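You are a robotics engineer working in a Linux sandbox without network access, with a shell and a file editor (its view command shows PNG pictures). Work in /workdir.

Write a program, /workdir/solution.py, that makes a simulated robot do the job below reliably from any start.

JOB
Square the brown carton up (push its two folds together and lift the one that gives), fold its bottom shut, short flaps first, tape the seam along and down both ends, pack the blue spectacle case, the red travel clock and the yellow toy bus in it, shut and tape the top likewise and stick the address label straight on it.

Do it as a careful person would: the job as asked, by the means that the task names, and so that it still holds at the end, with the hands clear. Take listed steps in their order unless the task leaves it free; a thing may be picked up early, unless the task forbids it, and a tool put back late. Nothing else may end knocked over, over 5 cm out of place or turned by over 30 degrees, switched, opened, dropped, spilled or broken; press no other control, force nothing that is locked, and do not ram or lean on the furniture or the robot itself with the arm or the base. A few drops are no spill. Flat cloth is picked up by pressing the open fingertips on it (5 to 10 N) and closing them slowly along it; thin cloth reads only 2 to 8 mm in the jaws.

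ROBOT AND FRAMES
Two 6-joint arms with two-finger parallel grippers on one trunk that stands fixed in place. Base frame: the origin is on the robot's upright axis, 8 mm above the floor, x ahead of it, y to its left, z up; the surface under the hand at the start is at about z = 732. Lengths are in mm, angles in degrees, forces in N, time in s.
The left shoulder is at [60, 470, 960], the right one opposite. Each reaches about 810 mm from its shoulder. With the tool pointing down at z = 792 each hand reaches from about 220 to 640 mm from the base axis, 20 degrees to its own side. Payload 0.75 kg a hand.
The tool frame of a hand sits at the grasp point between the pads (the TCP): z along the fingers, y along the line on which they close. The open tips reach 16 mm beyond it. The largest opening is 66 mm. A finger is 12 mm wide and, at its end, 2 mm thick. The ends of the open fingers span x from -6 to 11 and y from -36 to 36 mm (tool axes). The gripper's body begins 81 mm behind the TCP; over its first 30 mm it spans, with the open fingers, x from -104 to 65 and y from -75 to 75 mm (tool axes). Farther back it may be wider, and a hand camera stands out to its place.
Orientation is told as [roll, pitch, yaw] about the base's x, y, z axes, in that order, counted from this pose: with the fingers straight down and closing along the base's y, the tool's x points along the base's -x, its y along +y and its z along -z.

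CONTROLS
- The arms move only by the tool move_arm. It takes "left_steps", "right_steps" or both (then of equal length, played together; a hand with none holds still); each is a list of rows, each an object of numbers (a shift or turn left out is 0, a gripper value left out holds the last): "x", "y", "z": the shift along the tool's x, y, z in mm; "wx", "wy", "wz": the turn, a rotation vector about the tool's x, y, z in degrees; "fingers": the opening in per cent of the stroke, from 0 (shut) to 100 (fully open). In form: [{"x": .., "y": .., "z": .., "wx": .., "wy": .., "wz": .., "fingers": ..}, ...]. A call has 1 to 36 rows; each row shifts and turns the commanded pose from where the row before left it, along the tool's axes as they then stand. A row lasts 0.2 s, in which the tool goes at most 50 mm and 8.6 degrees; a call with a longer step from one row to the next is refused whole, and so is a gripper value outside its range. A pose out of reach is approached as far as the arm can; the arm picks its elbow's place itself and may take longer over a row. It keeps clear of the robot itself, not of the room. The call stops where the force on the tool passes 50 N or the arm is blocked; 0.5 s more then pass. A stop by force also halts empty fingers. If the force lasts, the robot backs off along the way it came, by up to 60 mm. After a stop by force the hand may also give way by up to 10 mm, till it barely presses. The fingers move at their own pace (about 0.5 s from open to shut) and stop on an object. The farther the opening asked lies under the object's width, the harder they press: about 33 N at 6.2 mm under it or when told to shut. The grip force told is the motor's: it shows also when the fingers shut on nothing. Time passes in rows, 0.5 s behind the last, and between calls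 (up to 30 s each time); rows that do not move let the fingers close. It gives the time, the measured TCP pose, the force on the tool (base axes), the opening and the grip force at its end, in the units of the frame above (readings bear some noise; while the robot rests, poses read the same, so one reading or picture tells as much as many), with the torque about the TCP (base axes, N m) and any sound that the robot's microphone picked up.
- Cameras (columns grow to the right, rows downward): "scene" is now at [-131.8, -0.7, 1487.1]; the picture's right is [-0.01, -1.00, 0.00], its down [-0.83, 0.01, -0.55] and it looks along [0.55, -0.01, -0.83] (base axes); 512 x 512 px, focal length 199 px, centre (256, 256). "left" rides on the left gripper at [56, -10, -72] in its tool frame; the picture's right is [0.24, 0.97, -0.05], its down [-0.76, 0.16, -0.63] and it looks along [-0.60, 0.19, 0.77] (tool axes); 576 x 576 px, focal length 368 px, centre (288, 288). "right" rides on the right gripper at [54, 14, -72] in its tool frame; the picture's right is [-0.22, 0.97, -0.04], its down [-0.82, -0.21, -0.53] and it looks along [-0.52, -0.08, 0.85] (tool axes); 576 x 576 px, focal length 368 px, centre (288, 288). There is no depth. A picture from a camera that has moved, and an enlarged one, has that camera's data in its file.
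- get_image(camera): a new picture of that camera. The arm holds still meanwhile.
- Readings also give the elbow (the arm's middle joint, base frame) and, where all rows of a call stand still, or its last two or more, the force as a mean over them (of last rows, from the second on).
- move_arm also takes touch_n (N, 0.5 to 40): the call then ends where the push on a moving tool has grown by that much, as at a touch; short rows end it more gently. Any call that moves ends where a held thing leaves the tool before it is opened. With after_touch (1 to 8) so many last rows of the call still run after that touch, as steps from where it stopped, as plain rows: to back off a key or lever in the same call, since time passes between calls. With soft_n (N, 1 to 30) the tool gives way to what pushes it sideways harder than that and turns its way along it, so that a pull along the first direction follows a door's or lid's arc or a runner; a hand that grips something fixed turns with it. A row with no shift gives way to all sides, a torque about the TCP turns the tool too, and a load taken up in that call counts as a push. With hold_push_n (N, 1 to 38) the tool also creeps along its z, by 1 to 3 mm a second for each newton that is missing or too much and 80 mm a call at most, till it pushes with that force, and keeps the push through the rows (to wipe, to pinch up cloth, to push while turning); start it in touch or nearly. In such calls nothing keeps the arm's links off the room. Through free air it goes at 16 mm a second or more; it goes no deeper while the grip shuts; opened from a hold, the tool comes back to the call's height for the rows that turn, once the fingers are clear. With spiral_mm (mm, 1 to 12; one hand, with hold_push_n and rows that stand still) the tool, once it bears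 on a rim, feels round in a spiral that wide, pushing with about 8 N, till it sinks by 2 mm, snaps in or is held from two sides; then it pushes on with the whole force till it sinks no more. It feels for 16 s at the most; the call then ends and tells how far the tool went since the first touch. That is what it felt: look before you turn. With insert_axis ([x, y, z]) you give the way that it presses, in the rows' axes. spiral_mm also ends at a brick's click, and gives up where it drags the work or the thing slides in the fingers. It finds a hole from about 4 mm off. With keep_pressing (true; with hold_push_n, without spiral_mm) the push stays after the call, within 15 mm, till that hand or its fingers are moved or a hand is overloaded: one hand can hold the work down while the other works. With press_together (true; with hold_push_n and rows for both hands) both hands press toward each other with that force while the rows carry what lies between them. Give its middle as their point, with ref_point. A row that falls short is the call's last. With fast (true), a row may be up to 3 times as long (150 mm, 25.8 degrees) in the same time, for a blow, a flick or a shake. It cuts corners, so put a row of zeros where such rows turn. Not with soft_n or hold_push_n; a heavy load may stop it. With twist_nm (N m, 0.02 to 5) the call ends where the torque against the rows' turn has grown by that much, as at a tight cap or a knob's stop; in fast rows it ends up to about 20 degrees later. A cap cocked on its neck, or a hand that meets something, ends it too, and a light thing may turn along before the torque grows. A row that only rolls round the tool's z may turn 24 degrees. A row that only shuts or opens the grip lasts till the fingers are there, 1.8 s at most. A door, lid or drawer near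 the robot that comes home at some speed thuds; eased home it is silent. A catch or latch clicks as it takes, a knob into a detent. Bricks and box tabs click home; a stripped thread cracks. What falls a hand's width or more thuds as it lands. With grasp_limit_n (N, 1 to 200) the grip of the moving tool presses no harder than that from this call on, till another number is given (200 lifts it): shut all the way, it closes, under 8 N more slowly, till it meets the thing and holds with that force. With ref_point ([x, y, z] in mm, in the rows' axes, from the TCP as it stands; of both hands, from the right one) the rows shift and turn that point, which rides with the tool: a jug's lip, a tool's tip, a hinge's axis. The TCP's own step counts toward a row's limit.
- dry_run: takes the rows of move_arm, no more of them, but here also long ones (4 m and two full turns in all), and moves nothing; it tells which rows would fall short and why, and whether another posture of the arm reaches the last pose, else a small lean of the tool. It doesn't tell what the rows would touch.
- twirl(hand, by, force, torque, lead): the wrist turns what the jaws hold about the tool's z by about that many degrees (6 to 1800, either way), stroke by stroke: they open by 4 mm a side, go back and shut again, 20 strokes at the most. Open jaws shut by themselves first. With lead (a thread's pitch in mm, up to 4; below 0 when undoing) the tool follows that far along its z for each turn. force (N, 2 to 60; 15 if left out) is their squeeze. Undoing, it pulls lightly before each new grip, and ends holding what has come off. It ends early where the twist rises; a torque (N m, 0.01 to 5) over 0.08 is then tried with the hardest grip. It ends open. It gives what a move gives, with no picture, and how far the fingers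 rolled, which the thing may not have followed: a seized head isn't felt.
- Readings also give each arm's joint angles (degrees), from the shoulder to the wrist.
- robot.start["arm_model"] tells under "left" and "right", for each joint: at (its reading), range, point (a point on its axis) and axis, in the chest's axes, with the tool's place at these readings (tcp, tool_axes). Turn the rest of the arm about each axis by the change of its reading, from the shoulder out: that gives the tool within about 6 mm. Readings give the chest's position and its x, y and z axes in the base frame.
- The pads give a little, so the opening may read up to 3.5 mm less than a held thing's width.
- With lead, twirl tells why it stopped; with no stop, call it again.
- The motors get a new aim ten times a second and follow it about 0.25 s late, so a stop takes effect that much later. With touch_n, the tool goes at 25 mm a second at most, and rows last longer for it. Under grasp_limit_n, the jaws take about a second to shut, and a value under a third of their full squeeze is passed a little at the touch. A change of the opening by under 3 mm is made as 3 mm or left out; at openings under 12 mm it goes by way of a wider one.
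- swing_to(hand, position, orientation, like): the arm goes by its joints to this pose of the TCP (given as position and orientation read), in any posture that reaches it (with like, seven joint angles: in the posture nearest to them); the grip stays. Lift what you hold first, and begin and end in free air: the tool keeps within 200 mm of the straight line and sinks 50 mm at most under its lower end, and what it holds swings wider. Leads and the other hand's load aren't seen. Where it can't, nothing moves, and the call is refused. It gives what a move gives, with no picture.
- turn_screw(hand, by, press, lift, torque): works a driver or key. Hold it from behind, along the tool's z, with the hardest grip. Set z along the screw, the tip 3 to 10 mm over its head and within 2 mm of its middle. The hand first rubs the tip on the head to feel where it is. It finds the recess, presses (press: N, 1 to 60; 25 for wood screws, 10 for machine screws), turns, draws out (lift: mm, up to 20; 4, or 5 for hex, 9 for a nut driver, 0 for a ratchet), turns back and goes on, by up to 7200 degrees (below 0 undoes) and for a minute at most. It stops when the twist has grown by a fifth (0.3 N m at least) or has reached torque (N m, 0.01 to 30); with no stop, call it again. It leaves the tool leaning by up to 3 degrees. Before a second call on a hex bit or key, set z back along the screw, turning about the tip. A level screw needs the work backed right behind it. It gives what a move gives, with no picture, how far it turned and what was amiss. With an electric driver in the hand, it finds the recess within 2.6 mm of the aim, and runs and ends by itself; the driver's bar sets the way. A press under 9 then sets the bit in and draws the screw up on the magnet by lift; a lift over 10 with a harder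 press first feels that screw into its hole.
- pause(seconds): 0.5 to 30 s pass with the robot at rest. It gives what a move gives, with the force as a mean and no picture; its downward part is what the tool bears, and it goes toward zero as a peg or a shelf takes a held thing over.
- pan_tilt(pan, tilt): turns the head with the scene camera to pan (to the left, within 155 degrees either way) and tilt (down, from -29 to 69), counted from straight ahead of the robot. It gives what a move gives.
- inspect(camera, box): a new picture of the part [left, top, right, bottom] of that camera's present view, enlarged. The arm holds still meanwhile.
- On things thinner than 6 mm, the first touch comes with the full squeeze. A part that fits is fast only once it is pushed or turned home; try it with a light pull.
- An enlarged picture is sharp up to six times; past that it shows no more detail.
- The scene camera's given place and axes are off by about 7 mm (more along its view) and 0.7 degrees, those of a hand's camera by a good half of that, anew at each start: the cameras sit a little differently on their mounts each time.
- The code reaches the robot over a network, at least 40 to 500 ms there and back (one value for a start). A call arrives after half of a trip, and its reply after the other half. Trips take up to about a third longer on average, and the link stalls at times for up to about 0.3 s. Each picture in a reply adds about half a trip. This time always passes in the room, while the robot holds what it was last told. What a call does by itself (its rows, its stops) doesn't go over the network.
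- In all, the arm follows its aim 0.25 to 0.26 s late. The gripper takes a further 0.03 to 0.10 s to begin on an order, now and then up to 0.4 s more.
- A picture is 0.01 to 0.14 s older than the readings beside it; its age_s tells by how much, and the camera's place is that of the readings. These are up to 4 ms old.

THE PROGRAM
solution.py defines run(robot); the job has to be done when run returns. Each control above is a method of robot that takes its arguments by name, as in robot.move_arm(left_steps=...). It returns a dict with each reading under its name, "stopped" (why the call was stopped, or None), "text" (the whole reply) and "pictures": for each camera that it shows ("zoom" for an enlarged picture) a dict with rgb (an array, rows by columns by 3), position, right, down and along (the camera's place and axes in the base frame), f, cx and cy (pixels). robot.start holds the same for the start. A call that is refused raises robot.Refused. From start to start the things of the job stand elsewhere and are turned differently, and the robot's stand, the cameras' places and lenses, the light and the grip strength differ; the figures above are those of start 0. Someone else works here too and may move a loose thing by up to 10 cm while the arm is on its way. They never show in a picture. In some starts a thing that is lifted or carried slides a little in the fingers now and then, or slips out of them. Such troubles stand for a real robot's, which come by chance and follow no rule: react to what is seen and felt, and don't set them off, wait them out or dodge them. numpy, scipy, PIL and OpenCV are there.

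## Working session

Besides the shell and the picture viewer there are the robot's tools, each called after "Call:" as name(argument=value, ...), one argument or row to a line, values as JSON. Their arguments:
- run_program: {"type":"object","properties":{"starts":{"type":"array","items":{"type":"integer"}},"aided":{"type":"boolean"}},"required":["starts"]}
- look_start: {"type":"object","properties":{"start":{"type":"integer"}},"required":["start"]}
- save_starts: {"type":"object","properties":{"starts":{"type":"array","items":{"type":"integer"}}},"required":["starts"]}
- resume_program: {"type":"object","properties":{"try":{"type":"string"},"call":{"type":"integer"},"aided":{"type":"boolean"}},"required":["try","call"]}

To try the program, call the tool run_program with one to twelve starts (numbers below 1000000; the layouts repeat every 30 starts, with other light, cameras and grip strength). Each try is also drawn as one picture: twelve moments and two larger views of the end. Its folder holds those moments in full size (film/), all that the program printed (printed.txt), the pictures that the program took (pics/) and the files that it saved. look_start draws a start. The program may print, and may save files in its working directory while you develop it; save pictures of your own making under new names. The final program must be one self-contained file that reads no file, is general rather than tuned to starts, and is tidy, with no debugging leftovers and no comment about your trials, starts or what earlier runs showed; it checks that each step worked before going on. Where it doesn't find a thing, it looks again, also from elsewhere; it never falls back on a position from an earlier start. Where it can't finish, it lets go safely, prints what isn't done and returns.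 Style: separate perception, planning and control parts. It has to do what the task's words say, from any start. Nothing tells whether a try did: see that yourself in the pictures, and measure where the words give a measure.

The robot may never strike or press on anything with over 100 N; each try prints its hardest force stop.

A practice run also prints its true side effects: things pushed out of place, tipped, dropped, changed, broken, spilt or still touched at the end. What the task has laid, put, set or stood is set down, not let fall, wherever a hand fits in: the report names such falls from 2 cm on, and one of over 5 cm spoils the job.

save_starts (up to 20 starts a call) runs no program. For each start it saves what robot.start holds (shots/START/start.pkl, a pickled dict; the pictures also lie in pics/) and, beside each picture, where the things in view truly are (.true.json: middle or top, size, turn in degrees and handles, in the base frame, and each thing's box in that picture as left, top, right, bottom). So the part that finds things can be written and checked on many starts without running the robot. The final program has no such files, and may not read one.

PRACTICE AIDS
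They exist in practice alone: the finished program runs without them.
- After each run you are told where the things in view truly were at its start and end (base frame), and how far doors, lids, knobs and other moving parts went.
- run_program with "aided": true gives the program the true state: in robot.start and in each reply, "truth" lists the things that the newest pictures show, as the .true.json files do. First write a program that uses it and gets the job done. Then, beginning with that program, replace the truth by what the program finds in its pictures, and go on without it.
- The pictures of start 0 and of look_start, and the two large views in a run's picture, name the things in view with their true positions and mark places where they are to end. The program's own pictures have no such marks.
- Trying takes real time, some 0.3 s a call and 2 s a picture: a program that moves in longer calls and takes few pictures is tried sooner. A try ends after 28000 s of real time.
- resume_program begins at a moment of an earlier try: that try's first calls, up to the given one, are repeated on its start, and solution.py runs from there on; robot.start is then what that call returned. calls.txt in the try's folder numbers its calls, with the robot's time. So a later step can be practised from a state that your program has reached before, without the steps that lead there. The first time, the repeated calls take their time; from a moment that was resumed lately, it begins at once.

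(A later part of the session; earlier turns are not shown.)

View /workdir/tmp/m.png

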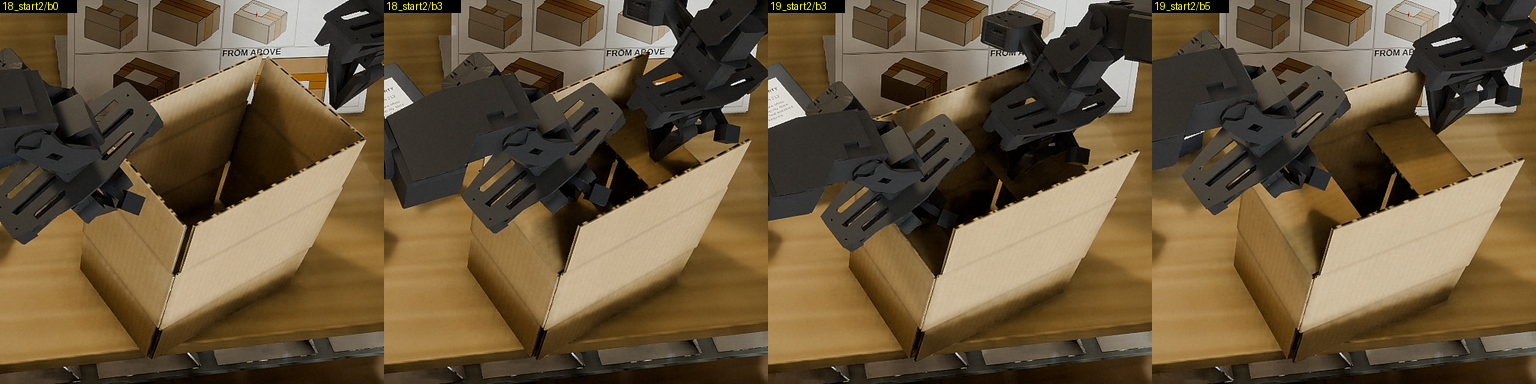

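```bash
cd /workdir
cat > dev/e7.py <<'EOF'
def run(robot):
    b=Bot(robot); z0=731
    b.snap('scene','s0'); b.snap('left','l0'); b.snap('right','r0')
    def state(tag,z=True):
        b.snap('left',tag+'l'); b.snap('right',tag+'r')
        if z: b.zoom([400,-160,z0+150],200,tag)
        print(tag,b.r['clock'],cart(b),f1(b.force('left')),f1(b.force('right')))
    C=(np.array(b.T['brown carton']['centre'])+b.T['brown carton back wall']['centre'])/2; C[2]=z0+171
    ex,ey=Rz(b.T['brown carton']['yaw'])[:,:2].T
    b.move(left=(b.cmd['left'][0]+80*up-30*ex,),right=(b.cmd['right'][0]+80*up,))
    RL=frame(-up+0.9*ex,x=-ex); RR=frame(-up+0.9*ey-0.4*ex,x=-ey)
    def at(s,th,r,off=0):
        R=RL if s>0 else RR
        return (tcp(C+s*ey*(70-r*sn(th)+(7+off)*cs(th))+up*(r*cs(th)+(7+off)*sn(th))-20*ex,R),R,0)
    A=at(1,0,50,25); B=at(-1,0,50,25)
    b.swing('right',B[0]+60*up,RR); b.swing('left',A[0]+60*up,RL); b.move(left=A,right=B)
    b.settle('left',*A[:2]); b.settle('right',*B[:2]); state('b0')
    o={h:b.cmd[h][0]-b.meas(h)[0] for h in SIDE}
    def arc(L):
        b.move(left=[(at(1,*a)[0]+o['left'],) for a in L],right=[(at(-1,*a)[0]+o['right'],) for a in L],step=8,hold=2)
    arc([(0,50),(30,50)]); state('b1')
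    arc([(45,50),(60,50)]); state('b2')
    arc([(75,50),(90,50,-8)]); state('b3')
    arc([(75,50),(60,50),(30,50,10)]); state('b4')
    arc([(60,50),(75,50),(90,50,-8)]); robot.pause(seconds=20)
    arc([(75,50),(60,50),(30,50,10)]); state('b5')
EOF
cat dev/base.py dev/e7.py > solution.py && python3 dev/fake.py 2 "{'brown carton':{'centre':[329,-211,733],'yaw':-63},'brown carton back wall':{'centre':[458,-148,733]}}" 2>&1 | tail -3; tail -1 runs/019_start2/calls.txt
```

```text
!! unreachable 5 line 195 left [470.4, -105.8, 1023.9] []
!! jump 6 line 195 left [ 51.   9.  69.  -0. 103.  50.] [ 53.  56.  21.   8.  61. -12.]
175 260.7 s inspect
```

Call:
resume_program(
  try="019_start2",
  call=175,
  aided=true,
)

```text
start 2: the program crashed; ended at 267 s after 6 calls; force stops 0; side effects: none; picture: runs/020_start2/film.png
truly, at the start (base frame, mm): brown carton middle [417.0, -183.0, 732.0], turned -78.0 degrees; blue spectacle case middle [318.0, 267.0, 749.0], turned 62.0 degrees; brown carton inside top [374.0, -192.0, 804.0], turned -78.0 degrees; red travel clock middle [546.0, 268.0, 744.0], turned 137.0 degrees; yellow toy bus middle [423.0, 77.0, 749.0], turned -21.0 degrees; address label middle [584.0, 51.0, 806.0], turned -57.0 degrees; brown carton left bottom flap middle [329.0, -166.0, 739.0], turned to 0.0 degrees (shut 90.0, open 0.0); brown carton left wall middle [410.0, -149.0, 739.0], turned to 2.0 degrees (shut 90.0, open 0.0); brown carton front bottom flap middle [333.0, -201.0, 732.0], turned to 0.0 degrees (shut 90.0, open 0.0); brown carton left top flap middle [491.0, -131.0, 739.0], turned to 0.0 degrees (shut 90.0, open 0.0); brown carton front top flap middle [502.0, -165.0, 732.0], turned to 0.0 degrees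 (shut 90.0, open 0.0); brown carton back bottom flap middle [362.0, -338.0, 741.0], turned to 0.0 degrees (shut 90.0, open 0.0); brown carton back wall middle [446.0, -320.0, 741.0], turned to 178.0 degrees (shut 90.0, open 0.0); brown carton back top flap middle [531.0, -302.0, 741.0], turned to 0.0 degrees (shut 90.0, open 0.0); label feeder middle [606.0, 65.0, 768.0], turned -57.0 degrees
truly, at the end (base frame, mm): brown carton middle [329.0, -211.0, 852.0], turned -63.0 degrees; blue spectacle case middle [318.0, 267.0, 749.0], turned 62.0 degrees; brown carton inside top [392.0, -178.0, 897.0], turned -63.0 degrees; red travel clock middle [546.0, 268.0, 744.0], turned 137.0 degrees; yellow toy bus middle [423.0, 77.0, 749.0], turned -21.0 degrees; address label middle [584.0, 51.0, 806.0], turned -57.0 degrees; brown carton front bottom flap middle [329.0, -211.0, 938.0], turned to 0.2 degrees (shut 90.0, open 0.0); brown carton left bottom flap middle [359.0, -116.0, 908.0], turned to 74.6 degrees (shut 90.0, open 0.0); brown carton back bottom flap middle [458.0, -148.0, 938.0], turned to -0.1 degrees (shut 90.0, open 0.0); brown carton right bottom flap middle [427.0, -243.0, 903.0], turned to 84.0 degrees (shut 90.0, open 0.0); brown carton left wall middle [344.0, -85.0, 852.0], turned to 88.7 degrees (shut 90.0, open 0.0); brown carton back wall middle [458.0, -148.0, 852.0], turned to 91.3 degrees (shut 90.0, open 0.0); brown carton right wall middle [442.0, -275.0, 852.0], turned to 88.7 degrees (shut 90.0, open 0.0); brown carton front top flap middle [329.0, -211.0, 766.0], turned to 0.7 degrees (shut 90.0, open 0.0); brown carton left top flap middle [345.0, -85.0, 770.0], turned to 0.8 degrees (shut 90.0, open 0.0); brown carton right top flap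 middle [442.0, -276.0, 770.0], turned to -1.3 degrees (shut 90.0, open 0.0)
truly, parts that move: brown carton left bottom flap turns from 90 (shut) to 0 (open) degrees: 0 at the start, 0 to 126.4 on the way, 74.6 at the end; brown carton left wall turns from 90 (shut) to 0 (open) degrees: 2 at the start, 2 to 90.5 on the way, 88.7 at the end; brown carton front bottom flap turns from 90 (shut) to 0 (open) degrees: 0 at the start, 0 to 0.2 on the way, 0.2 at the end; brown carton left top flap turns from 90 (shut) to 0 (open) degrees: 0 at the start, 0 to 0.9 on the way, 0.8 at the end; brown carton front top flap turns from 90 (shut) to 0 (open) degrees: 0 at the start, 0 to 1 on the way, 0.7 at the end; brown carton back bottom flap turns from 90 (shut) to 0 (open) degrees: 0 at the start, -0.1 to 0 on the way, -0.1 at the end; brown carton back wall turns from 90 (shut) to 0 (open) degrees: 178 at the start, 89.5 to 178 on the way, 91.3 at the end; brown carton back top flap turns from 90 (shut) to 0 (open) degrees: 0 at the start, 0 to 1.2 on the way, 1 at the end
Traceback (most recent call last):
  File "solution.py", line 195, in run
    b.swing('right',B[0]+60*up,RR); b.swing('left',A[0]+60*up,RL); b.move(left=A,right=B)
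                                    ~~~~~~~^^^^^^^^^^^^^^^^^^^^^^
  File "solution.py", line 100, in swing
    r = s.take(s.robot.swing_to(hand=h, position=[float(v) for v in p], orientation=[float(v) for v in rpy_from_R(R)], **kw))
               ~~~~~~~~~~~~~~~~^^^^^^^^^^^^^^^^^^^^^^^^^^^^^^^^^^^^^^^^^^^^^^^^^^^^^^^^^^^^^^^^^^^^^^^^^^^^^^^^^^^^^^^^^^^^^
Refused: it found no way there; nothing moved
```

```bash
cd /workdir && sed -i "s/RL=frame(-up+0.9\*ex,x=-ex)/RL=frame(-up+1.4*ex-0.2*ey,x=-up)/; s/b.swing('left',A\[0\]+60\*up,RL)/b.swing('left',A[0]+40*up,RL)/" dev/e7.py
cat dev/base.py dev/e7.py > solution.py && python3 dev/fake.py 2 "{'brown carton':{'centre':[329,-211,733],'yaw':-63},'brown carton back wall':{'centre':[458,-148,733]}}" 2>&1 | tail -3
```

```text
(no output)
```

Call:
resume_program(
  try="019_start2",
  call=175,
  aided=true,
)

```text
start 2: the program ran to its end; ended at 325 s after 36 calls; force stops 0; side effects: wj carton left bottom is still touched; wj carton back bottom is still touched; picture: runs/021_start2/film.png
truly, at the start (base frame, mm): brown carton middle [417.0, -183.0, 732.0], turned -78.0 degrees; blue spectacle case middle [318.0, 267.0, 749.0], turned 62.0 degrees; brown carton inside top [374.0, -192.0, 804.0], turned -78.0 degrees; red travel clock middle [546.0, 268.0, 744.0], turned 137.0 degrees; yellow toy bus middle [423.0, 77.0, 749.0], turned -21.0 degrees; address label middle [584.0, 51.0, 806.0], turned -57.0 degrees; brown carton left bottom flap middle [329.0, -166.0, 739.0], turned to 0.0 degrees (shut 90.0, open 0.0); brown carton left wall middle [410.0, -149.0, 739.0], turned to 2.0 degrees (shut 90.0, open 0.0); brown carton front bottom flap middle [333.0, -201.0, 732.0],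 turned to 0.0 degrees (shut 90.0, open 0.0); brown carton left top flap middle [491.0, -131.0, 739.0], turned to 0.0 degrees (shut 90.0, open 0.0); brown carton front top flap middle [502.0, -165.0, 732.0], turned to 0.0 degrees (shut 90.0, open 0.0); brown carton back bottom flap middle [362.0, -338.0, 741.0], turned to 0.0 degrees (shut 90.0, open 0.0); brown carton back wall middle [446.0, -320.0, 741.0], turned to 178.0 degrees (shut 90.0, open 0.0); brown carton back top flap middle [531.0, -302.0, 741.0], turned to 0.0 degrees (shut 90.0, open 0.0); label feeder middle [606.0, 65.0, 768.0], turned -57.0 degrees
truly, at the end (base frame, mm): brown carton middle [361.0, -215.0, 854.0], turned -64.0 degrees; blue spectacle case middle [318.0, 267.0, 749.0], turned 62.0 degrees; brown carton inside top [425.0, -182.0, 898.0], turned -64.0 degrees; red travel clock middle [546.0, 268.0, 744.0], turned 137.0 degrees; yellow toy bus middle [423.0, 77.0, 749.0], turned -21.0 degrees; address label middle [584.0, 51.0, 806.0], turned -57.0 degrees; brown carton left bottom flap middle [392.0, -118.0, 881.0], turned to 119.6 degrees (shut 90.0, open 0.0); brown carton front bottom flap middle [361.0, -213.0, 940.0], turned to 1.5 degrees (shut 90.0, open 0.0); brown carton left wall middle [379.0, -90.0, 852.0], turned to 87.3 degrees (shut 90.0, open 0.0); brown carton back wall middle [492.0, -157.0, 853.0], turned to 92.7 degrees (shut 90.0, open 0.0); brown carton back bottom flap middle [491.0, -156.0, 940.0], turned to 1.7 degrees (shut 90.0, open 0.0); brown carton left top flap middle [379.0, -91.0, 769.0], turned to -1.4 degrees (shut 90.0, open 0.0); brown carton right bottom flap middle [459.0, -248.0, 905.0], turned to 83.8 degrees (shut 90.0, open 0.0); brown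 carton back top flap middle [488.0, -161.0, 767.0], turned to 7.8 degrees (shut 90.0, open 0.0); brown carton front top flap middle [361.0, -216.0, 767.0], turned to 0.3 degrees (shut 90.0, open 0.0); brown carton right wall middle [474.0, -282.0, 855.0], turned to 87.3 degrees (shut 90.0, open 0.0)
truly, parts that move: brown carton left bottom flap turns from 90 (shut) to 0 (open) degrees: 0 at the start, 0 to 119.6 on the way, 119.6 at the end; brown carton left wall turns from 90 (shut) to 0 (open) degrees: 2 at the start, 2 to 88.7 on the way, 87.3 at the end; brown carton front bottom flap turns from 90 (shut) to 0 (open) degrees: 0 at the start, 0 to 3.7 on the way, 1.5 at the end; brown carton left top flap turns from 90 (shut) to 0 (open) degrees: 0 at the start, -1.4 to 0.8 on the way, -1.4 at the end; brown carton front top flap turns from 90 (shut) to 0 (open) degrees: 0 at the start, -11.6 to 0.9 on the way, 0.3 at the end; brown carton back bottom flap turns from 90 (shut) to 0 (open) degrees: 0 at the start, -2.1 to 2.4 on the way, 1.7 at the end; brown carton back wall turns from 90 (shut) to 0 (open) degrees: 178 at the start, 91.3 to 178 on the way, 92.7 at the end; brown carton back top flap turns from 90 (shut) to 0 (open) degrees: 0 at the start, 0 to 19.9 on the way, 7.8 at the end
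b0 274.9 {'lbf': 74.5, 'rbf': 83.9, 'bw': 91.4, 'ltf': 0.8, 'rtf': -1.3, 'btf': 1.0, 'ftf': 0.6} [353.0, -190.0, 857.0] -73.0 92 [-4.0, 8.3, 27.8] [0.5, -0.1, 1.4]
b1 279.9 {'lbf': 115.5, 'rbf': 83.7, 'bbf': -2.1, 'fbf': 2.9, 'bw': 92.9, 'ltf': 0.8, 'rtf': -1.3, 'btf': 8.6, 'ftf': 0.6} [338.0, -210.0, 854.0] -68.0 91 [4.1, -0.8, 9.6] [-6.8, -2.5, -0.6]
b2 284.0 {'lbf': 114.6, 'rbf': 83.8, 'bbf': 1.0, 'fbf': 3.7, 'bw': 92.7, 'ltf': 0.8, 'rtf': -1.3, 'btf': 14.9, 'ftf': 0.6} [362.0, -216.0, 852.0] -61.0 91 [6.7, 6.0, 13.3] [-11.0, -6.0, 0.8]
b3 288.2 {'lbf': 110.9, 'rbf': 83.8, 'fbf': 1.8, 'bw': 92.8, 'ltf': -0.8, 'rtf': -1.3, 'btf': 19.7, 'ftf': -9.5} [387.0, -215.0, 851.0] -58.0 91 [8.7, 11.3, 25.5] [-21.8, -14.4, 18.3]
b4 293.4 {'lbf': 118.9, 'rbf': 83.8, 'bbf': 2.4, 'fbf': 1.5, 'bw': 92.5, 'rtf': -1.3, 'btf': 6.0, 'ftf': 0.9} [361.0, -220.0, 852.0] -60.0 90 [0.0, 1.4, 5.7] [2.0, 0.8, -0.6]
b5 322.8 {'lbf': 119.6, 'rbf': 83.8, 'bbf': 1.7, 'fbf': 1.5, 'bw': 92.7, 'ltf': -1.4, 'rtf': -1.3, 'btf': 7.8} [361.0, -215.0, 854.0] -64.0 90 [-1.0, 0.7, 7.0] [2.0, 0.8, -0.7]
```

```bash
cd /workdir/runs/021_start2 && python3 ../../dev/mont.py 4 384 b0.png b0l.png b1.png b3.png
```

```text
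(no output)
```

View /workdir/tmp/m.png

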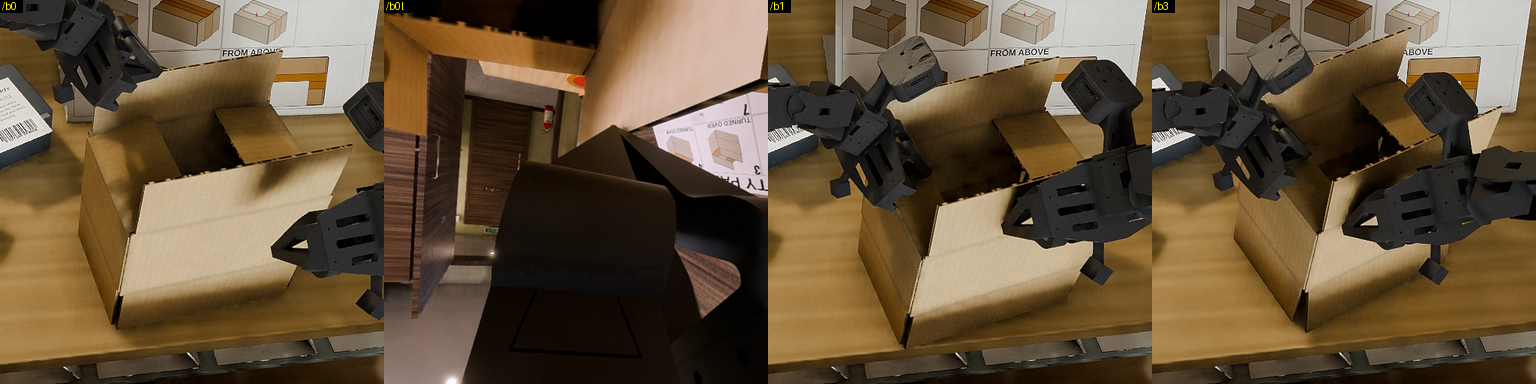

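```bash
cd /workdir && sed -i "s/RL=frame(-up+1.4\*ex-0.2\*ey,x=-up)/RL=frame(-up+1.5*ex-0.6*ey,x=-up)/; s/A=at(1,0,50,25)/A=at(1,0,50,40)/; s/b.swing('left',A\[0\]+40\*up,RL)/b.swing('left',A[0]+60*up-60*ex,RL)/; s/-20\*ex,R),R,0)/-40*ex,R),R,0)/" dev/e7.py
cat dev/base.py dev/e7.py > solution.py && python3 dev/fake.py 2 "{'brown carton':{'centre':[329,-211,733],'yaw':-63},'brown carton back wall':{'centre':[458,-148,733]}}" 2>&1 | tail -3
```

```text
(no output)
```

Call:
resume_program(
  try="019_start2",
  call=175,
  aided=true,
)

```text
start 2: the program ran to its end; ended at 325 s after 36 calls; force stops 0; side effects: wj carton back bottom is still touched; picture: runs/022_start2/film.png
truly, at the start (base frame, mm): brown carton middle [417.0, -183.0, 732.0], turned -78.0 degrees; blue spectacle case middle [318.0, 267.0, 749.0], turned 62.0 degrees; brown carton inside top [374.0, -192.0, 804.0], turned -78.0 degrees; red travel clock middle [546.0, 268.0, 744.0], turned 137.0 degrees; yellow toy bus middle [423.0, 77.0, 749.0], turned -21.0 degrees; address label middle [584.0, 51.0, 806.0], turned -57.0 degrees; brown carton left bottom flap middle [329.0, -166.0, 739.0], turned to 0.0 degrees (shut 90.0, open 0.0); brown carton left wall middle [410.0, -149.0, 739.0], turned to 2.0 degrees (shut 90.0, open 0.0); brown carton front bottom flap middle [333.0, -201.0, 732.0], turned to 0.0 degrees (shut 90.0, open 0.0); brown carton left top flap middle [491.0, -131.0, 739.0], turned to 0.0 degrees (shut 90.0, open 0.0); brown carton front top flap middle [502.0, -165.0, 732.0], turned to 0.0 degrees (shut 90.0, open 0.0); brown carton back bottom flap middle [362.0, -338.0, 741.0], turned to 0.0 degrees (shut 90.0, open 0.0); brown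 carton back wall middle [446.0, -320.0, 741.0], turned to 178.0 degrees (shut 90.0, open 0.0); brown carton back top flap middle [531.0, -302.0, 741.0], turned to 0.0 degrees (shut 90.0, open 0.0); label feeder middle [606.0, 65.0, 768.0], turned -57.0 degrees
truly, at the end (base frame, mm): brown carton middle [368.0, -163.0, 852.0], turned -72.0 degrees; blue spectacle case middle [318.0, 267.0, 749.0], turned 62.0 degrees; brown carton inside top [437.0, -141.0, 897.0], turned -72.0 degrees; red travel clock middle [546.0, 268.0, 744.0], turned 137.0 degrees; yellow toy bus middle [423.0, 77.0, 749.0], turned -21.0 degrees; address label middle [584.0, 51.0, 806.0], turned -57.0 degrees; brown carton front bottom flap middle [368.0, -163.0, 938.0], turned to -0.3 degrees (shut 90.0, open 0.0); brown carton left bottom flap middle [415.0, -76.0, 903.0], turned to 83.1 degrees (shut 90.0, open 0.0); brown carton back bottom flap middle [484.0, -133.0, 929.0], turned to 42.2 degrees (shut 90.0, open 0.0); brown carton left wall middle [406.0, -42.0, 852.0], turned to 87.3 degrees (shut 90.0, open 0.0); brown carton right bottom flap middle [461.0, -211.0, 900.0], turned to 88.4 degrees (shut 90.0, open 0.0); brown carton back wall middle [507.0, -125.0, 852.0], turned to 92.7 degrees (shut 90.0, open 0.0); brown carton right wall middle [470.0, -246.0, 852.0], turned to 87.3 degrees (shut 90.0, open 0.0); brown carton front top flap middle [368.0, -163.0, 766.0], turned to -0.1 degrees (shut 90.0, open 0.0); brown carton left top flap middle [406.0, -43.0, 770.0], turned to 0.8 degrees (shut 90.0, open 0.0); brown carton back top flap middle [504.0, -126.0, 766.0], turned to 5.6 degrees (shut 90.0, open 0.0)
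truly, parts that move: brown carton left bottom flap turns from 90 (shut) to 0 (open) degrees: 0 at the start, 0 to 87.3 on the way, 83.1 at the end; brown carton left wall turns from 90 (shut) to 0 (open) degrees: 2 at the start, 2 to 88.7 on the way, 87.3 at the end; brown carton front bottom flap turns from 90 (shut) to 0 (open) degrees: 0 at the start, -0.3 to 4.1 on the way, -0.3 at the end; brown carton left top flap turns from 90 (shut) to 0 (open) degrees: 0 at the start, 0 to 0.8 on the way, 0.8 at the end; brown carton front top flap turns from 90 (shut) to 0 (open) degrees: 0 at the start, -14.4 to 0.7 on the way, -0.1 at the end; brown carton back bottom flap turns from 90 (shut) to 0 (open) degrees: 0 at the start, -0.1 to 70 on the way, 42.2 at the end; brown carton back wall turns from 90 (shut) to 0 (open) degrees: 178 at the start, 91.3 to 178 on the way, 92.7 at the end; brown carton back top flap turns from 90 (shut) to 0 (open) degrees: 0 at the start, 0 to 16.1 on the way, 5.6 at the end
b0 275.4 {'lbf': 74.6, 'rbf': 84.0, 'bw': 91.3, 'ltf': 0.8, 'rtf': -1.3, 'btf': 1.0, 'ftf': 0.7} [329.0, -211.0, 852.0] -63.0 90 [-1.8, 0.7, -0.5] [0.0, 0.0, 1.0]
b1 280.6 {'lbf': 74.5, 'rbf': 84.0, 'bbf': 9.2, 'fbf': 4.1, 'bw': 91.8, 'ltf': 0.8, 'rtf': -1.3, 'btf': 1.0, 'ftf': 0.6} [345.0, -209.0, 852.0] -59.0 90 [7.0, -1.2, 0.0] [-7.1, -4.3, -0.5]
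b2 284.6 {'lbf': 74.6, 'rbf': 84.2, 'bbf': 16.2, 'fbf': 3.8, 'bw': 91.5, 'ltf': 0.8, 'rtf': -1.3, 'btf': 2.7} [354.0, -202.0, 852.0] -60.0 90 [11.3, 3.4, 4.2] [-12.2, -7.1, 0.7]
b3 288.9 {'lbf': 75.7, 'rbf': 85.3, 'bbf': 18.8, 'fbf': 1.7, 'bw': 91.8, 'ltf': 0.8, 'rtf': -1.3, 'btf': 16.1, 'ftf': -14.4} [371.0, -193.0, 850.0] -60.0 90 [11.9, 11.6, 13.3] [-17.6, -10.6, 17.7]
b4 294.1 {'lbf': 74.3, 'rbf': 84.9, 'bbf': 11.7, 'fbf': 3.3, 'bw': 92.0, 'ltf': 0.8, 'rtf': -1.3, 'btf': 3.7, 'ftf': -1.0} [351.0, -199.0, 852.0] -60.0 84 [0.1, 3.6, 0.0] [-1.0, -0.5, -0.8]
b5 323.4 {'lbf': 83.1, 'rbf': 88.4, 'bbf': 42.2, 'bw': 92.7, 'ltf': 0.8, 'rtf': -1.3, 'btf': 5.6} [368.0, -163.0, 852.0] -72.0 90 [-1.7, 0.5, -0.2] [2.0, 0.9, -0.7]
```

```bash
cd /workdir
python3 - <<'EOF'
s=open('/workdir/dev/e6.py').read()
s=s[:s.index("    arc([(65,55),(80,55),(95,55),(115,55)]); state('b1')")]
s+="""    go=[(65,55),(80,55),(95,55),(115,55),(125,55)]; bk=[(115,55),(80,55),(65,55,8)]
    def st(t):
        b.snap('left','l'); b.snap('right','r'); print(t,b.r['clock'],[b.T[f'brown carton {n} bottom flap']['now'] for n in SIDE])
    arc(go); st('down'); arc(bk); st('up')
    for k in range(3): arc(go+bk)
    st('3 more')
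    arc(go); st('down'); robot.pause(seconds=20); st('down'); arc(bk); st('up')
    arc(go); robot.pause(seconds=30); st('down'); arc(bk); st('up')
    arc(go); robot.pause(seconds=30); robot.pause(seconds=30); st('down'); arc(bk); st('up')
    robot.pause(seconds=20); st('later')
"""
open('/workdir/dev/e8.py','w').write(s)
EOF
cat dev/base.py dev/e8.py > solution.py
```

```text
(no output)
```

Call:
resume_program(
  try="018_start2",
  call=148,
  aided=true,
)

```text
start 2: the program ran to its end; ended at 425 s after 46 calls; force stops 0; side effects: wj carton right bottom is still touched; picture: runs/023_start2/film.png
truly, at the start (base frame, mm): brown carton middle [417.0, -183.0, 732.0], turned -78.0 degrees; blue spectacle case middle [318.0, 267.0, 749.0], turned 62.0 degrees; brown carton inside top [374.0, -192.0, 804.0], turned -78.0 degrees; red travel clock middle [546.0, 268.0, 744.0], turned 137.0 degrees; yellow toy bus middle [423.0, 77.0, 749.0], turned -21.0 degrees; address label middle [584.0, 51.0, 806.0], turned -57.0 degrees; brown carton left bottom flap middle [329.0, -166.0, 739.0], turned to 0.0 degrees (shut 90.0, open 0.0); brown carton left wall middle [410.0, -149.0, 739.0], turned to 2.0 degrees (shut 90.0, open 0.0); brown carton front bottom flap middle [333.0, -201.0, 732.0], turned to 0.0 degrees (shut 90.0, open 0.0); brown carton left top flap middle [491.0, -131.0, 739.0], turned to 0.0 degrees (shut 90.0, open 0.0); brown carton front top flap middle [502.0, -165.0, 732.0], turned to 0.0 degrees (shut 90.0, open 0.0); brown carton back bottom flap middle [362.0, -338.0, 741.0], turned to 0.0 degrees (shut 90.0, open 0.0); brown carton back wall middle [446.0, -320.0, 741.0], turned to 178.0 degrees (shut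 90.0, open 0.0); brown carton back top flap middle [531.0, -302.0, 741.0], turned to 0.0 degrees (shut 90.0, open 0.0); label feeder middle [606.0, 65.0, 768.0], turned -57.0 degrees
truly, at the end (base frame, mm): brown carton middle [319.0, -214.0, 852.0], turned -69.0 degrees; blue spectacle case middle [318.0, 267.0, 749.0], turned 62.0 degrees; brown carton inside top [386.0, -188.0, 897.0], turned -69.0 degrees; yellow toy bus middle [423.0, 77.0, 749.0], turned -21.0 degrees; brown carton left bottom flap middle [361.0, -122.0, 908.0], turned to 75.1 degrees (shut 90.0, open 0.0); brown carton right bottom flap middle [413.0, -257.0, 907.0], turned to 76.7 degrees (shut 90.0, open 0.0); brown carton back bottom flap middle [455.0, -165.0, 938.0], turned to -0.1 degrees (shut 90.0, open 0.0); brown carton left wall middle [349.0, -90.0, 852.0], turned to 88.7 degrees (shut 90.0, open 0.0); brown carton back wall middle [455.0, -165.0, 852.0], turned to 91.3 degrees (shut 90.0, open 0.0); brown carton right wall middle [425.0, -289.0, 852.0], turned to 88.7 degrees (shut 90.0, open 0.0); brown carton front bottom flap middle [319.0, -214.0, 938.0], turned to 0.1 degrees (shut 90.0, open 0.0); brown carton left top flap middle [349.0, -90.0, 770.0], turned to 0.8 degrees (shut 90.0, open 0.0); brown carton right top flap middle [425.0, -290.0, 770.0], turned to -1.3 degrees (shut 90.0, open 0.0); brown carton back top flap middle [454.0, -165.0, 766.0], turned to 0.7 degrees (shut 90.0, open 0.0); brown carton front top flap middle [320.0, -213.0, 766.0], turned to 0.7 degrees (shut 90.0, open 0.0); label feeder middle [606.0, 65.0, 768.0], turned -57.0 degrees
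truly, parts that move: brown carton left bottom flap turns from 90 (shut) to 0 (open) degrees: 0 at the start, 0 to 124.9 on the way, 75.1 at the end; brown carton left wall turns from 90 (shut) to 0 (open) degrees: 2 at the start, 2 to 90.3 on the way, 88.7 at the end; brown carton front bottom flap turns from 90 (shut) to 0 (open) degrees: 0 at the start, 0 to 0.2 on the way, 0.1 at the end; brown carton left top flap turns from 90 (shut) to 0 (open) degrees: 0 at the start, 0 to 0.9 on the way, 0.8 at the end; brown carton front top flap turns from 90 (shut) to 0 (open) degrees: 0 at the start, 0 to 1 on the way, 0.7 at the end; brown carton back bottom flap turns from 90 (shut) to 0 (open) degrees: 0 at the start, -0.1 to 0 on the way, -0.1 at the end; brown carton back wall turns from 90 (shut) to 0 (open) degrees: 178 at the start, 89.7 to 178 on the way, 91.3 at the end; brown carton back top flap turns from 90 (shut) to 0 (open) degrees: 0 at the start, 0 to 1.1 on the way, 0.7 at the end
down 237.8 [120.8, 123.5]
up 242.3 [71.8, 75.1]
3 more 259.4 [70.7, 75.6]
down 264.0 [124.3, 121.1]
down 264.0 [124.4, 121.1]
up 290.7 [74.8, 76.5]
down 295.4 [124.8, 120.2]
up 330.9 [75.1, 76.2]
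down 335.4 [124.8, 120.0]
up 401.6 [75.1, 76.8]
later 401.6 [75.1, 76.7]
```

```bash
cd /workdir
sed -n 112,122p runs/018_start2/calls.txt | cut -c1-60
cat > dev/e9.py <<'EOF'
def run(robot):
    b=Bot(robot); z0=731
    b.snap('scene','s0'); b.snap('left','l0'); b.snap('right','r0')
    def state(tag,z=True):
        b.snap('left',tag+'l'); b.snap('right',tag+'r')
        if z: b.zoom([400,-160,z0+170],200,tag)
        print(tag,[b.T[f'brown carton {n} bottom flap']['now'] for n in ('left','right','back','front')],b.T['brown carton back wall']['now'],*[b.T['brown carton'][k] for k in ('centre','yaw','tilt')],f1(b.force('left')@E),f1(b.force('right')@E))
    C=(np.array(b.T['brown carton']['centre'])+b.T['brown carton back wall']['centre'])/2; C[2]=z0+171
    E=Rz(b.T['brown carton']['yaw'])
    F={'left':E,'right':E@Rz(180)}
    def at(h,tip,roll,lean=52,w=66):
        # local: x inward along the seam, y toward own long flap; tip = inner finger tip
        R=frame([sn(lean),-0.12,-cs(lean)],x=[0,0,-1]); R=rot(R[:,2],roll)@R
        yy=R[:,1]*np.sign(R[1,1]+R[2,1])
        p=np.array(tip,float)+yy*(w/2+1)-16*R[:,2]
        return (C+F[h]@p,F[h]@R,w)
    b.by('right',[20,-60,20])
    for h in ('right','left'):
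        A=at(h,[-150,38,90],0); b.swing(h,*A[:2])
    b.move(**{h:at(h,[-135,38,48],0) for h in SIDE})
    for h in SIDE: b.settle(h,*at(h,[-135,38,48],0)[:2])
    state('b0')
    o={h:(b.cmd[h][0]-b.meas(h)[0],b.cmd[h][1]@b.meas(h)[1].T) for h in SIDE}
    def path(L):
        b.move(**{h:[(at(h,*a)[0]+o[h][0],o[h][1]@at(h,*a)[1],at(h,*a)[2]) for a in L] for h in SIDE},step=8,turn=5,hold=2)
    arc=lambda th,r=50:([-105+r*sn(th)-6*cs(th),38,-3.5+r*cs(th)+8*sn(th)],0)
    path([arc(a) for a in (0,20,40,60,80,98)]); state('b1')
    path([([-55,35,-5],20),([-55,30,-5],45)]); state('b2')
    path([([-55,10,-5],45)]); state('b3')
    path([([-55,-10,-7],45)]); state('b4')
    path([([-55,-25,-9],45)]); state('b5')
    path([([-55,10,-3],45),([-55,15,0],25),([-135,15,40],25)]); state('b6')
EOF
cat dev/base.py dev/e9.py > solution.py && python3 dev/fake.py 2 "{'brown carton':{'centre':[343,-217,733],'yaw':-56},'brown carton back wall':{'centre':[461,-137,733]},'brown carton right bottom flap':{'now':0}}" 2>&1 | tail -3
```

```text
112 174.7 s move_arm
113 175.8 s move_arm
114 177.8 s move_arm
115 179.3 s move_arm
116 180.7 s move_arm
117 181.1 s get_image
118 181.8 s get_image
119 182.4 s inspect
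120 184.7 s swing_to
121 187.5 s swing_to
122 189.2 s move_arm
```

```bash
cd /workdir && sed -i 's/A=at(h,\[-150,38,90\],0)/A=at(h,[-150,38,125],0)/' dev/e9.py && cat dev/base.py dev/e9.py > solution.py && python3 dev/fake.py 2 "{'brown carton':{'centre':[343,-217,733],'yaw':-56},'brown carton back wall':{'centre':[461,-137,733]},'brown carton right bottom flap':{'now':0}}" 2>&1 | tail -3
```

```text
(no output)
```

Call:
resume_program(
  try="018_start2",
  call=119,
  aided=true,
)

```text
start 2: the program ran to its end; ended at 228 s after 38 calls; force stops 0; side effects: none; picture: runs/024_start2/film.png
truly, at the start (base frame, mm): brown carton middle [417.0, -183.0, 732.0], turned -78.0 degrees; blue spectacle case middle [318.0, 267.0, 749.0], turned 62.0 degrees; brown carton inside top [374.0, -192.0, 804.0], turned -78.0 degrees; red travel clock middle [546.0, 268.0, 744.0], turned 137.0 degrees; yellow toy bus middle [423.0, 77.0, 749.0], turned -21.0 degrees; address label middle [584.0, 51.0, 806.0], turned -57.0 degrees; brown carton left bottom flap middle [329.0, -166.0, 739.0], turned to 0.0 degrees (shut 90.0, open 0.0); brown carton left wall middle [410.0, -149.0, 739.0], turned to 2.0 degrees (shut 90.0, open 0.0); brown carton front bottom flap middle [333.0, -201.0, 732.0], turned to 0.0 degrees (shut 90.0, open 0.0); brown carton left top flap middle [491.0, -131.0, 739.0], turned to 0.0 degrees (shut 90.0, open 0.0); brown carton front top flap middle [502.0, -165.0, 732.0], turned to 0.0 degrees (shut 90.0, open 0.0); brown carton back bottom flap middle [362.0, -338.0, 741.0], turned to 0.0 degrees (shut 90.0, open 0.0); brown carton back wall middle [446.0, -320.0, 741.0], turned to 178.0 degrees (shut 90.0, open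 0.0); brown carton back top flap middle [531.0, -302.0, 741.0], turned to 0.0 degrees (shut 90.0, open 0.0); label feeder middle [606.0, 65.0, 768.0], turned -57.0 degrees
truly, at the end (base frame, mm): brown carton middle [404.0, -228.0, 852.0], turned -10.0 degrees; blue spectacle case middle [318.0, 267.0, 749.0], turned 62.0 degrees; red travel clock middle [546.0, 268.0, 744.0], turned 137.0 degrees; yellow toy bus middle [423.0, 77.0, 749.0], turned -21.0 degrees; brown carton front bottom flap middle [404.0, -228.0, 938.0], turned to 0.2 degrees (shut 90.0, open 0.0); brown carton left bottom flap middle [349.0, -156.0, 935.0], turned to 1.1 degrees (shut 90.0, open 0.0); brown carton left wall middle [349.0, -156.0, 852.0], turned to 56.3 degrees (shut 90.0, open 0.0); brown carton back bottom flap middle [502.0, -124.0, 938.0], turned to 0.9 degrees (shut 90.0, open 0.0); brown carton right bottom flap middle [558.0, -196.0, 935.0], turned to 0.4 degrees (shut 90.0, open 0.0); brown carton back wall middle [502.0, -124.0, 852.0], turned to 123.7 degrees (shut 90.0, open 0.0); brown carton right wall middle [558.0, -196.0, 852.0], turned to 56.3 degrees (shut 90.0, open 0.0); brown carton front top flap middle [404.0, -228.0, 766.0], turned to 0.0 degrees (shut 90.0, open 0.0); brown carton left top flap middle [349.0, -156.0, 770.0], turned to 0.8 degrees (shut 90.0, open 0.0); brown carton back top flap middle [502.0, -124.0, 766.0], turned to 0.2 degrees (shut 90.0, open 0.0); brown carton right top flap middle [558.0, -197.0, 770.0], turned to -1.3 degrees (shut 90.0, open 0.0); label feeder middle [606.0, 65.0, 768.0], turned -57.0 degrees
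truly, parts that move: brown carton left bottom flap turns from 90 (shut) to 0 (open) degrees: 0 at the start, 0 to 1.8 on the way, 1.1 at the end; brown carton left wall turns from 90 (shut) to 0 (open) degrees: 2 at the start, 2 to 91.6 on the way, 56.3 at the end; brown carton front bottom flap turns from 90 (shut) to 0 (open) degrees: 0 at the start, -0.3 to 0.2 on the way, 0.2 at the end; brown carton left top flap turns from 90 (shut) to 0 (open) degrees: 0 at the start, 0 to 0.9 on the way, 0.8 at the end; brown carton front top flap turns from 90 (shut) to 0 (open) degrees: 0 at the start, 0 to 4.8 on the way, 0 at the end; brown carton back bottom flap turns from 90 (shut) to 0 (open) degrees: 0 at the start, -10.9 to 3.1 on the way, 0.9 at the end; brown carton back wall turns from 90 (shut) to 0 (open) degrees: 178 at the start, 88.4 to 178 on the way, 123.7 at the end; brown carton back top flap turns from 90 (shut) to 0 (open) degrees: 0 at the start, 0 to 1.8 on the way, 0.2 at the end
b0 [0.0, -0.0, 1.1, 0.2] 91.2 [343.0, -217.0, 852.0] -56.0 90 [-1.1, -0.7, -0.6] [-1.1, 0.1, 0.5]
b1 [1.8, 1.5, 0.5, -0.3] 142.1 [332.0, -167.0, 852.0] -47.0 90 [-4.0, -0.4, 2.2] [0.6, -0.8, 2.1]
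b2 [1.5, 1.4, 0.5, -0.3] 144.0 [334.0, -174.0, 852.0] -42.0 90 [-3.4, 0.4, 0.7] [0.1, -2.6, 0.7]
b3 [1.5, 1.3, 0.9, 0.2] 139.6 [377.0, -223.0, 852.0] -5.0 90 [-3.4, 0.6, -0.5] [-0.2, -2.1, 0.6]
b4 [1.5, 0.8, 0.9, 0.2] 150.1 [376.0, -214.0, 852.0] -4.0 90 [-3.9, 1.2, 0.2] [0.9, -3.7, 0.3]
b5 [1.1, 0.4, 0.9, 0.2] 158.5 [374.0, -205.0, 852.0] -4.0 90 [-3.8, 0.9, -0.3] [0.1, -3.3, 0.4]
b6 [1.1, 0.4, 0.9, 0.2] 123.7 [404.0, -228.0, 852.0] -10.0 90 [2.9, 0.4, -1.8] [-2.9, -2.7, 0.5]
```

```bash
cd /workdir
python3 - <<'EOF'
s=open('/workdir/dev/e9.py').read()
s=s.replace("def at(h,tip,roll,lean=52,w=66):","def at(h,tip,roll,yaw=0.12,lean=52,w=66):").replace("-0.12,-cs","-yaw,-cs")
s=s.replace("[-150,38,125],0)","[-150,-34,125],0,0)").replace("[-135,38,48],0)","[-135,-34,48],0,0)")
s=s[:s.index("    arc=lambda")]+"""    arc=lambda th,y,yaw,r=50:([-105+r*sn(th)-6*cs(th),y,-3.5+r*cs(th)+8*sn(th)],0,yaw)
    path([arc(a,-34,0) for a in (0,20,40,60,80,105)]); state('b1')
    path([arc(a,-34,0) for a in (80,60,40)]+[([-135,-34,50],0,0),([-135,34,50],0,0.12),arc(35,34,0.12)]); state('b1a')
    path([arc(a,34,0.12) for a in (60,80,100)]); state('b1b')
"""+s[s.index("    path([([-55,35,-5],20)"):]
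open('/workdir/dev/e9.py','w').write(s)
EOF
cat dev/base.py dev/e9.py > solution.py && python3 dev/fake.py 2 "{'brown carton':{'centre':[343,-217,733],'yaw':-56},'brown carton back wall':{'centre':[461,-137,733]},'brown carton right bottom flap':{'now':0}}" 2>&1 | tail -3
```

```text
(no output)
```

Call:
resume_program(
  try="018_start2",
  call=119,
  aided=true,
)

```text
start 2: the program ran to its end; ended at 243 s after 46 calls; force stops 0; side effects: none; picture: runs/025_start2/film.png
truly, at the start (base frame, mm): brown carton middle [417.0, -183.0, 732.0], turned -78.0 degrees; blue spectacle case middle [318.0, 267.0, 749.0], turned 62.0 degrees; brown carton inside top [374.0, -192.0, 804.0], turned -78.0 degrees; red travel clock middle [546.0, 268.0, 744.0], turned 137.0 degrees; yellow toy bus middle [423.0, 77.0, 749.0], turned -21.0 degrees; address label middle [584.0, 51.0, 806.0], turned -57.0 degrees; brown carton left bottom flap middle [329.0, -166.0, 739.0], turned to 0.0 degrees (shut 90.0, open 0.0); brown carton left wall middle [410.0, -149.0, 739.0], turned to 2.0 degrees (shut 90.0, open 0.0); brown carton front bottom flap middle [333.0, -201.0, 732.0], turned to 0.0 degrees (shut 90.0, open 0.0); brown carton left top flap middle [491.0, -131.0, 739.0], turned to 0.0 degrees (shut 90.0, open 0.0); brown carton front top flap middle [502.0, -165.0, 732.0], turned to 0.0 degrees (shut 90.0, open 0.0); brown carton back bottom flap middle [362.0, -338.0, 741.0], turned to 0.0 degrees (shut 90.0, open 0.0); brown carton back wall middle [446.0, -320.0, 741.0], turned to 178.0 degrees (shut 90.0, open 0.0); brown carton back top flap middle [531.0, -302.0, 741.0], turned to 0.0 degrees (shut 90.0, open 0.0); label feeder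 middle [606.0, 65.0, 768.0], turned -57.0 degrees
truly, at the end (base frame, mm): brown carton middle [346.0, -213.0, 852.0], turned -51.0 degrees; blue spectacle case middle [318.0, 267.0, 749.0], turned 62.0 degrees; brown carton inside top [402.0, -167.0, 897.0], turned -51.0 degrees; red travel clock middle [546.0, 268.0, 744.0], turned 137.0 degrees; yellow toy bus middle [423.0, 77.0, 749.0], turned -21.0 degrees; brown carton left bottom flap middle [356.0, -112.0, 911.0], turned to 70.8 degrees (shut 90.0, open 0.0); brown carton right bottom flap middle [452.0, -228.0, 919.0], turned to 56.1 degrees (shut 90.0, open 0.0); brown carton left wall middle [335.0, -86.0, 852.0], turned to 89.1 degrees (shut 90.0, open 0.0); brown carton back bottom flap middle [458.0, -124.0, 938.0], turned to 1.5 degrees (shut 90.0, open 0.0); brown carton front bottom flap middle [349.0, -211.0, 938.0], turned to 6.2 degrees (shut 90.0, open 0.0); brown carton right wall middle [470.0, -251.0, 852.0], turned to 89.1 degrees (shut 90.0, open 0.0); brown carton back wall middle [459.0, -123.0, 852.0], turned to 90.9 degrees (shut 90.0, open 0.0); brown carton left top flap middle [335.0, -86.0, 770.0], turned to 0.8 degrees (shut 90.0, open 0.0); brown carton right top flap middle [471.0, -251.0, 770.0], turned to -1.3 degrees (shut 90.0, open 0.0); brown carton back top flap middle [459.0, -123.0, 766.0], turned to -0.4 degrees (shut 90.0, open 0.0); brown carton front top flap middle [347.0, -213.0, 766.0], turned to 1.3 degrees (shut 90.0, open 0.0)
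truly, parts that move: brown carton left bottom flap turns from 90 (shut) to 0 (open) degrees: 0 at the start, 0 to 97.5 on the way, 70.8 at the end; brown carton left wall turns from 90 (shut) to 0 (open) degrees: 2 at the start, 2 to 89.1 on the way, 89.1 at the end; brown carton front bottom flap turns from 90 (shut) to 0 (open) degrees: 0 at the start, -1.5 to 22 on the way, 6.2 at the end; brown carton left top flap turns from 90 (shut) to 0 (open) degrees: 0 at the start, 0 to 0.9 on the way, 0.8 at the end; brown carton front top flap turns from 90 (shut) to 0 (open) degrees: 0 at the start, -1.7 to 1.6 on the way, 1.3 at the end; brown carton back bottom flap turns from 90 (shut) to 0 (open) degrees: 0 at the start, -0.5 to 13.8 on the way, 1.5 at the end; brown carton back wall turns from 90 (shut) to 0 (open) degrees: 178 at the start, 90.9 to 178 on the way, 90.9 at the end; brown carton back top flap turns from 90 (shut) to 0 (open) degrees: 0 at the start, -0.4 to 10.7 on the way, -0.4 at the end
b0 [0.0, -0.0, 1.1, 0.2] 91.2 [343.0, -217.0, 852.0] -56.0 90 [0.4, -0.1, 0.5] [0.2, -0.6, -1.1]
b1 [95.7, 89.9, 0.8, 0.2] 92.5 [341.0, -211.0, 852.0] -53.0 90 [-0.8, -0.2, 3.7] [-0.4, 0.1, 5.1]
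b1a [53.7, 49.3, 0.8, 0.2] 92.6 [341.0, -210.0, 852.0] -53.0 90 [-2.7, -0.1, 0.0] [1.2, 1.8, -0.7]
b1b [90.6, 82.9, -0.5, -1.5] 92.8 [344.0, -214.0, 852.0] -54.0 90 [-0.9, -0.3, 3.3] [1.2, 0.2, 3.9]
b2 [96.3, 88.9, 0.7, -1.5] 92.8 [344.0, -214.0, 852.0] -55.0 90 [-3.8, 0.0, 2.6] [0.0, -2.7, 1.8]
b3 [96.4, 88.7, 4.0, 7.7] 92.8 [347.0, -214.0, 852.0] -54.0 90 [-2.5, 3.0, 1.1] [0.2, -6.4, 3.8]
b4 [96.8, 89.3, 9.3, 13.3] 92.8 [359.0, -210.0, 852.0] -52.0 90 [-9.1, 7.7, 2.6] [1.0, -12.0, 7.5]
b5 [97.5, 90.9, 13.8, 22.0] 92.8 [366.0, -208.0, 852.0] -52.0 90 [-10.0, 10.2, 4.4] [2.8, -13.9, 9.5]
b6 [70.8, 56.1, 1.5, 6.2] 90.9 [346.0, -213.0, 852.0] -51.0 90 [2.3, 0.5, -1.2] [-2.1, -2.4, -1.0]
```

```bash
cd /workdir/runs/025_start2 && python3 ../../dev/mont.py 3 512 b1b.png b2.png b5.png
```

```text
(no output)
```

View /workdir/tmp/m.png

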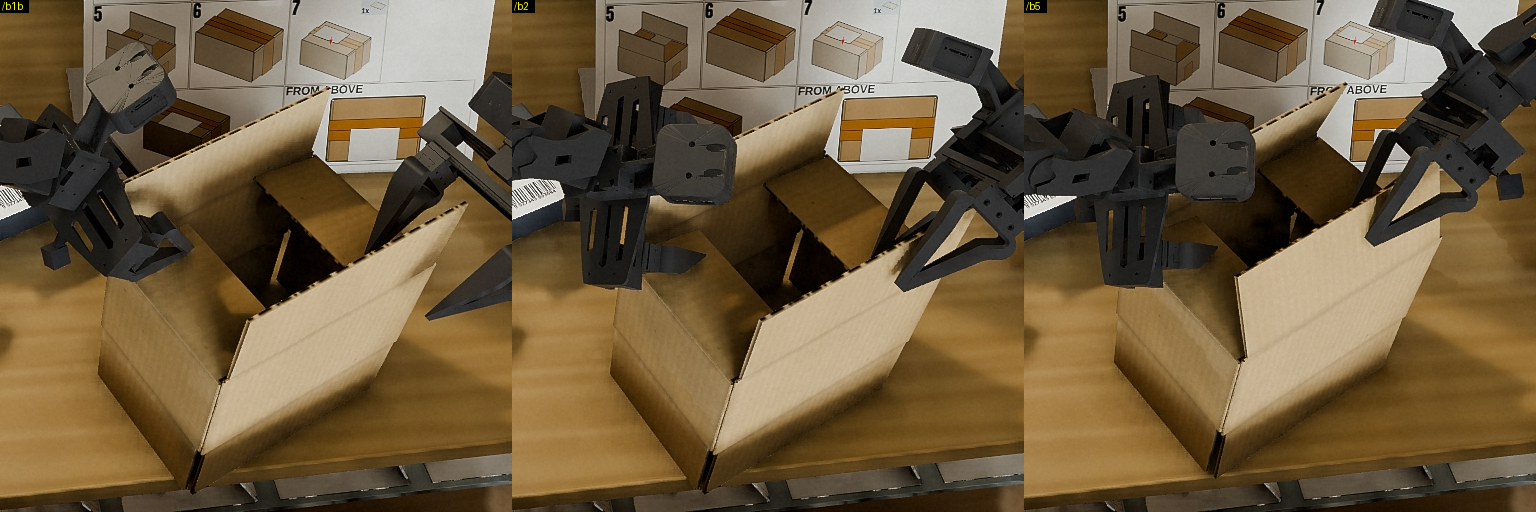

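```bash
cd /workdir && python3 - <<'EOF'
s=open('/workdir/dev/e9.py').read()
s=s[:s.index("    path([([-55,35,-5],20)")].replace("; state('b1a')","").replace("; state('b1b')","").replace("; state('b1')","")+"""    path([([-55,35,-7],20),([-55,30,-8],45),([-55,10,-9],65)]); state('b2',0)
    path([([-55,-10,-9],70)]); state('b3',0)
    path([([-55,-25,-11],75)]); state('b4')
    path([([-55,-40,-13],80)]); state('b5')
    path([([-55,-55,-15],85)]); state('b6')
    path([([-55,-10,-5],65),([-55,5,-3],45),([-55,10,0],25),([-135,10,40],25)]); state('b7')
"""
open('/workdir/dev/e9.py','w').write(s)
EOF
cat dev/base.py dev/e9.py > solution.py && python3 dev/fake.py 2 "{'brown carton':{'centre':[343,-217,733],'yaw':-56},'brown carton back wall':{'centre':[461,-137,733]},'brown carton right bottom flap':{'now':0}}" 2>&1 | tail -3
```

```text
(no output)
```

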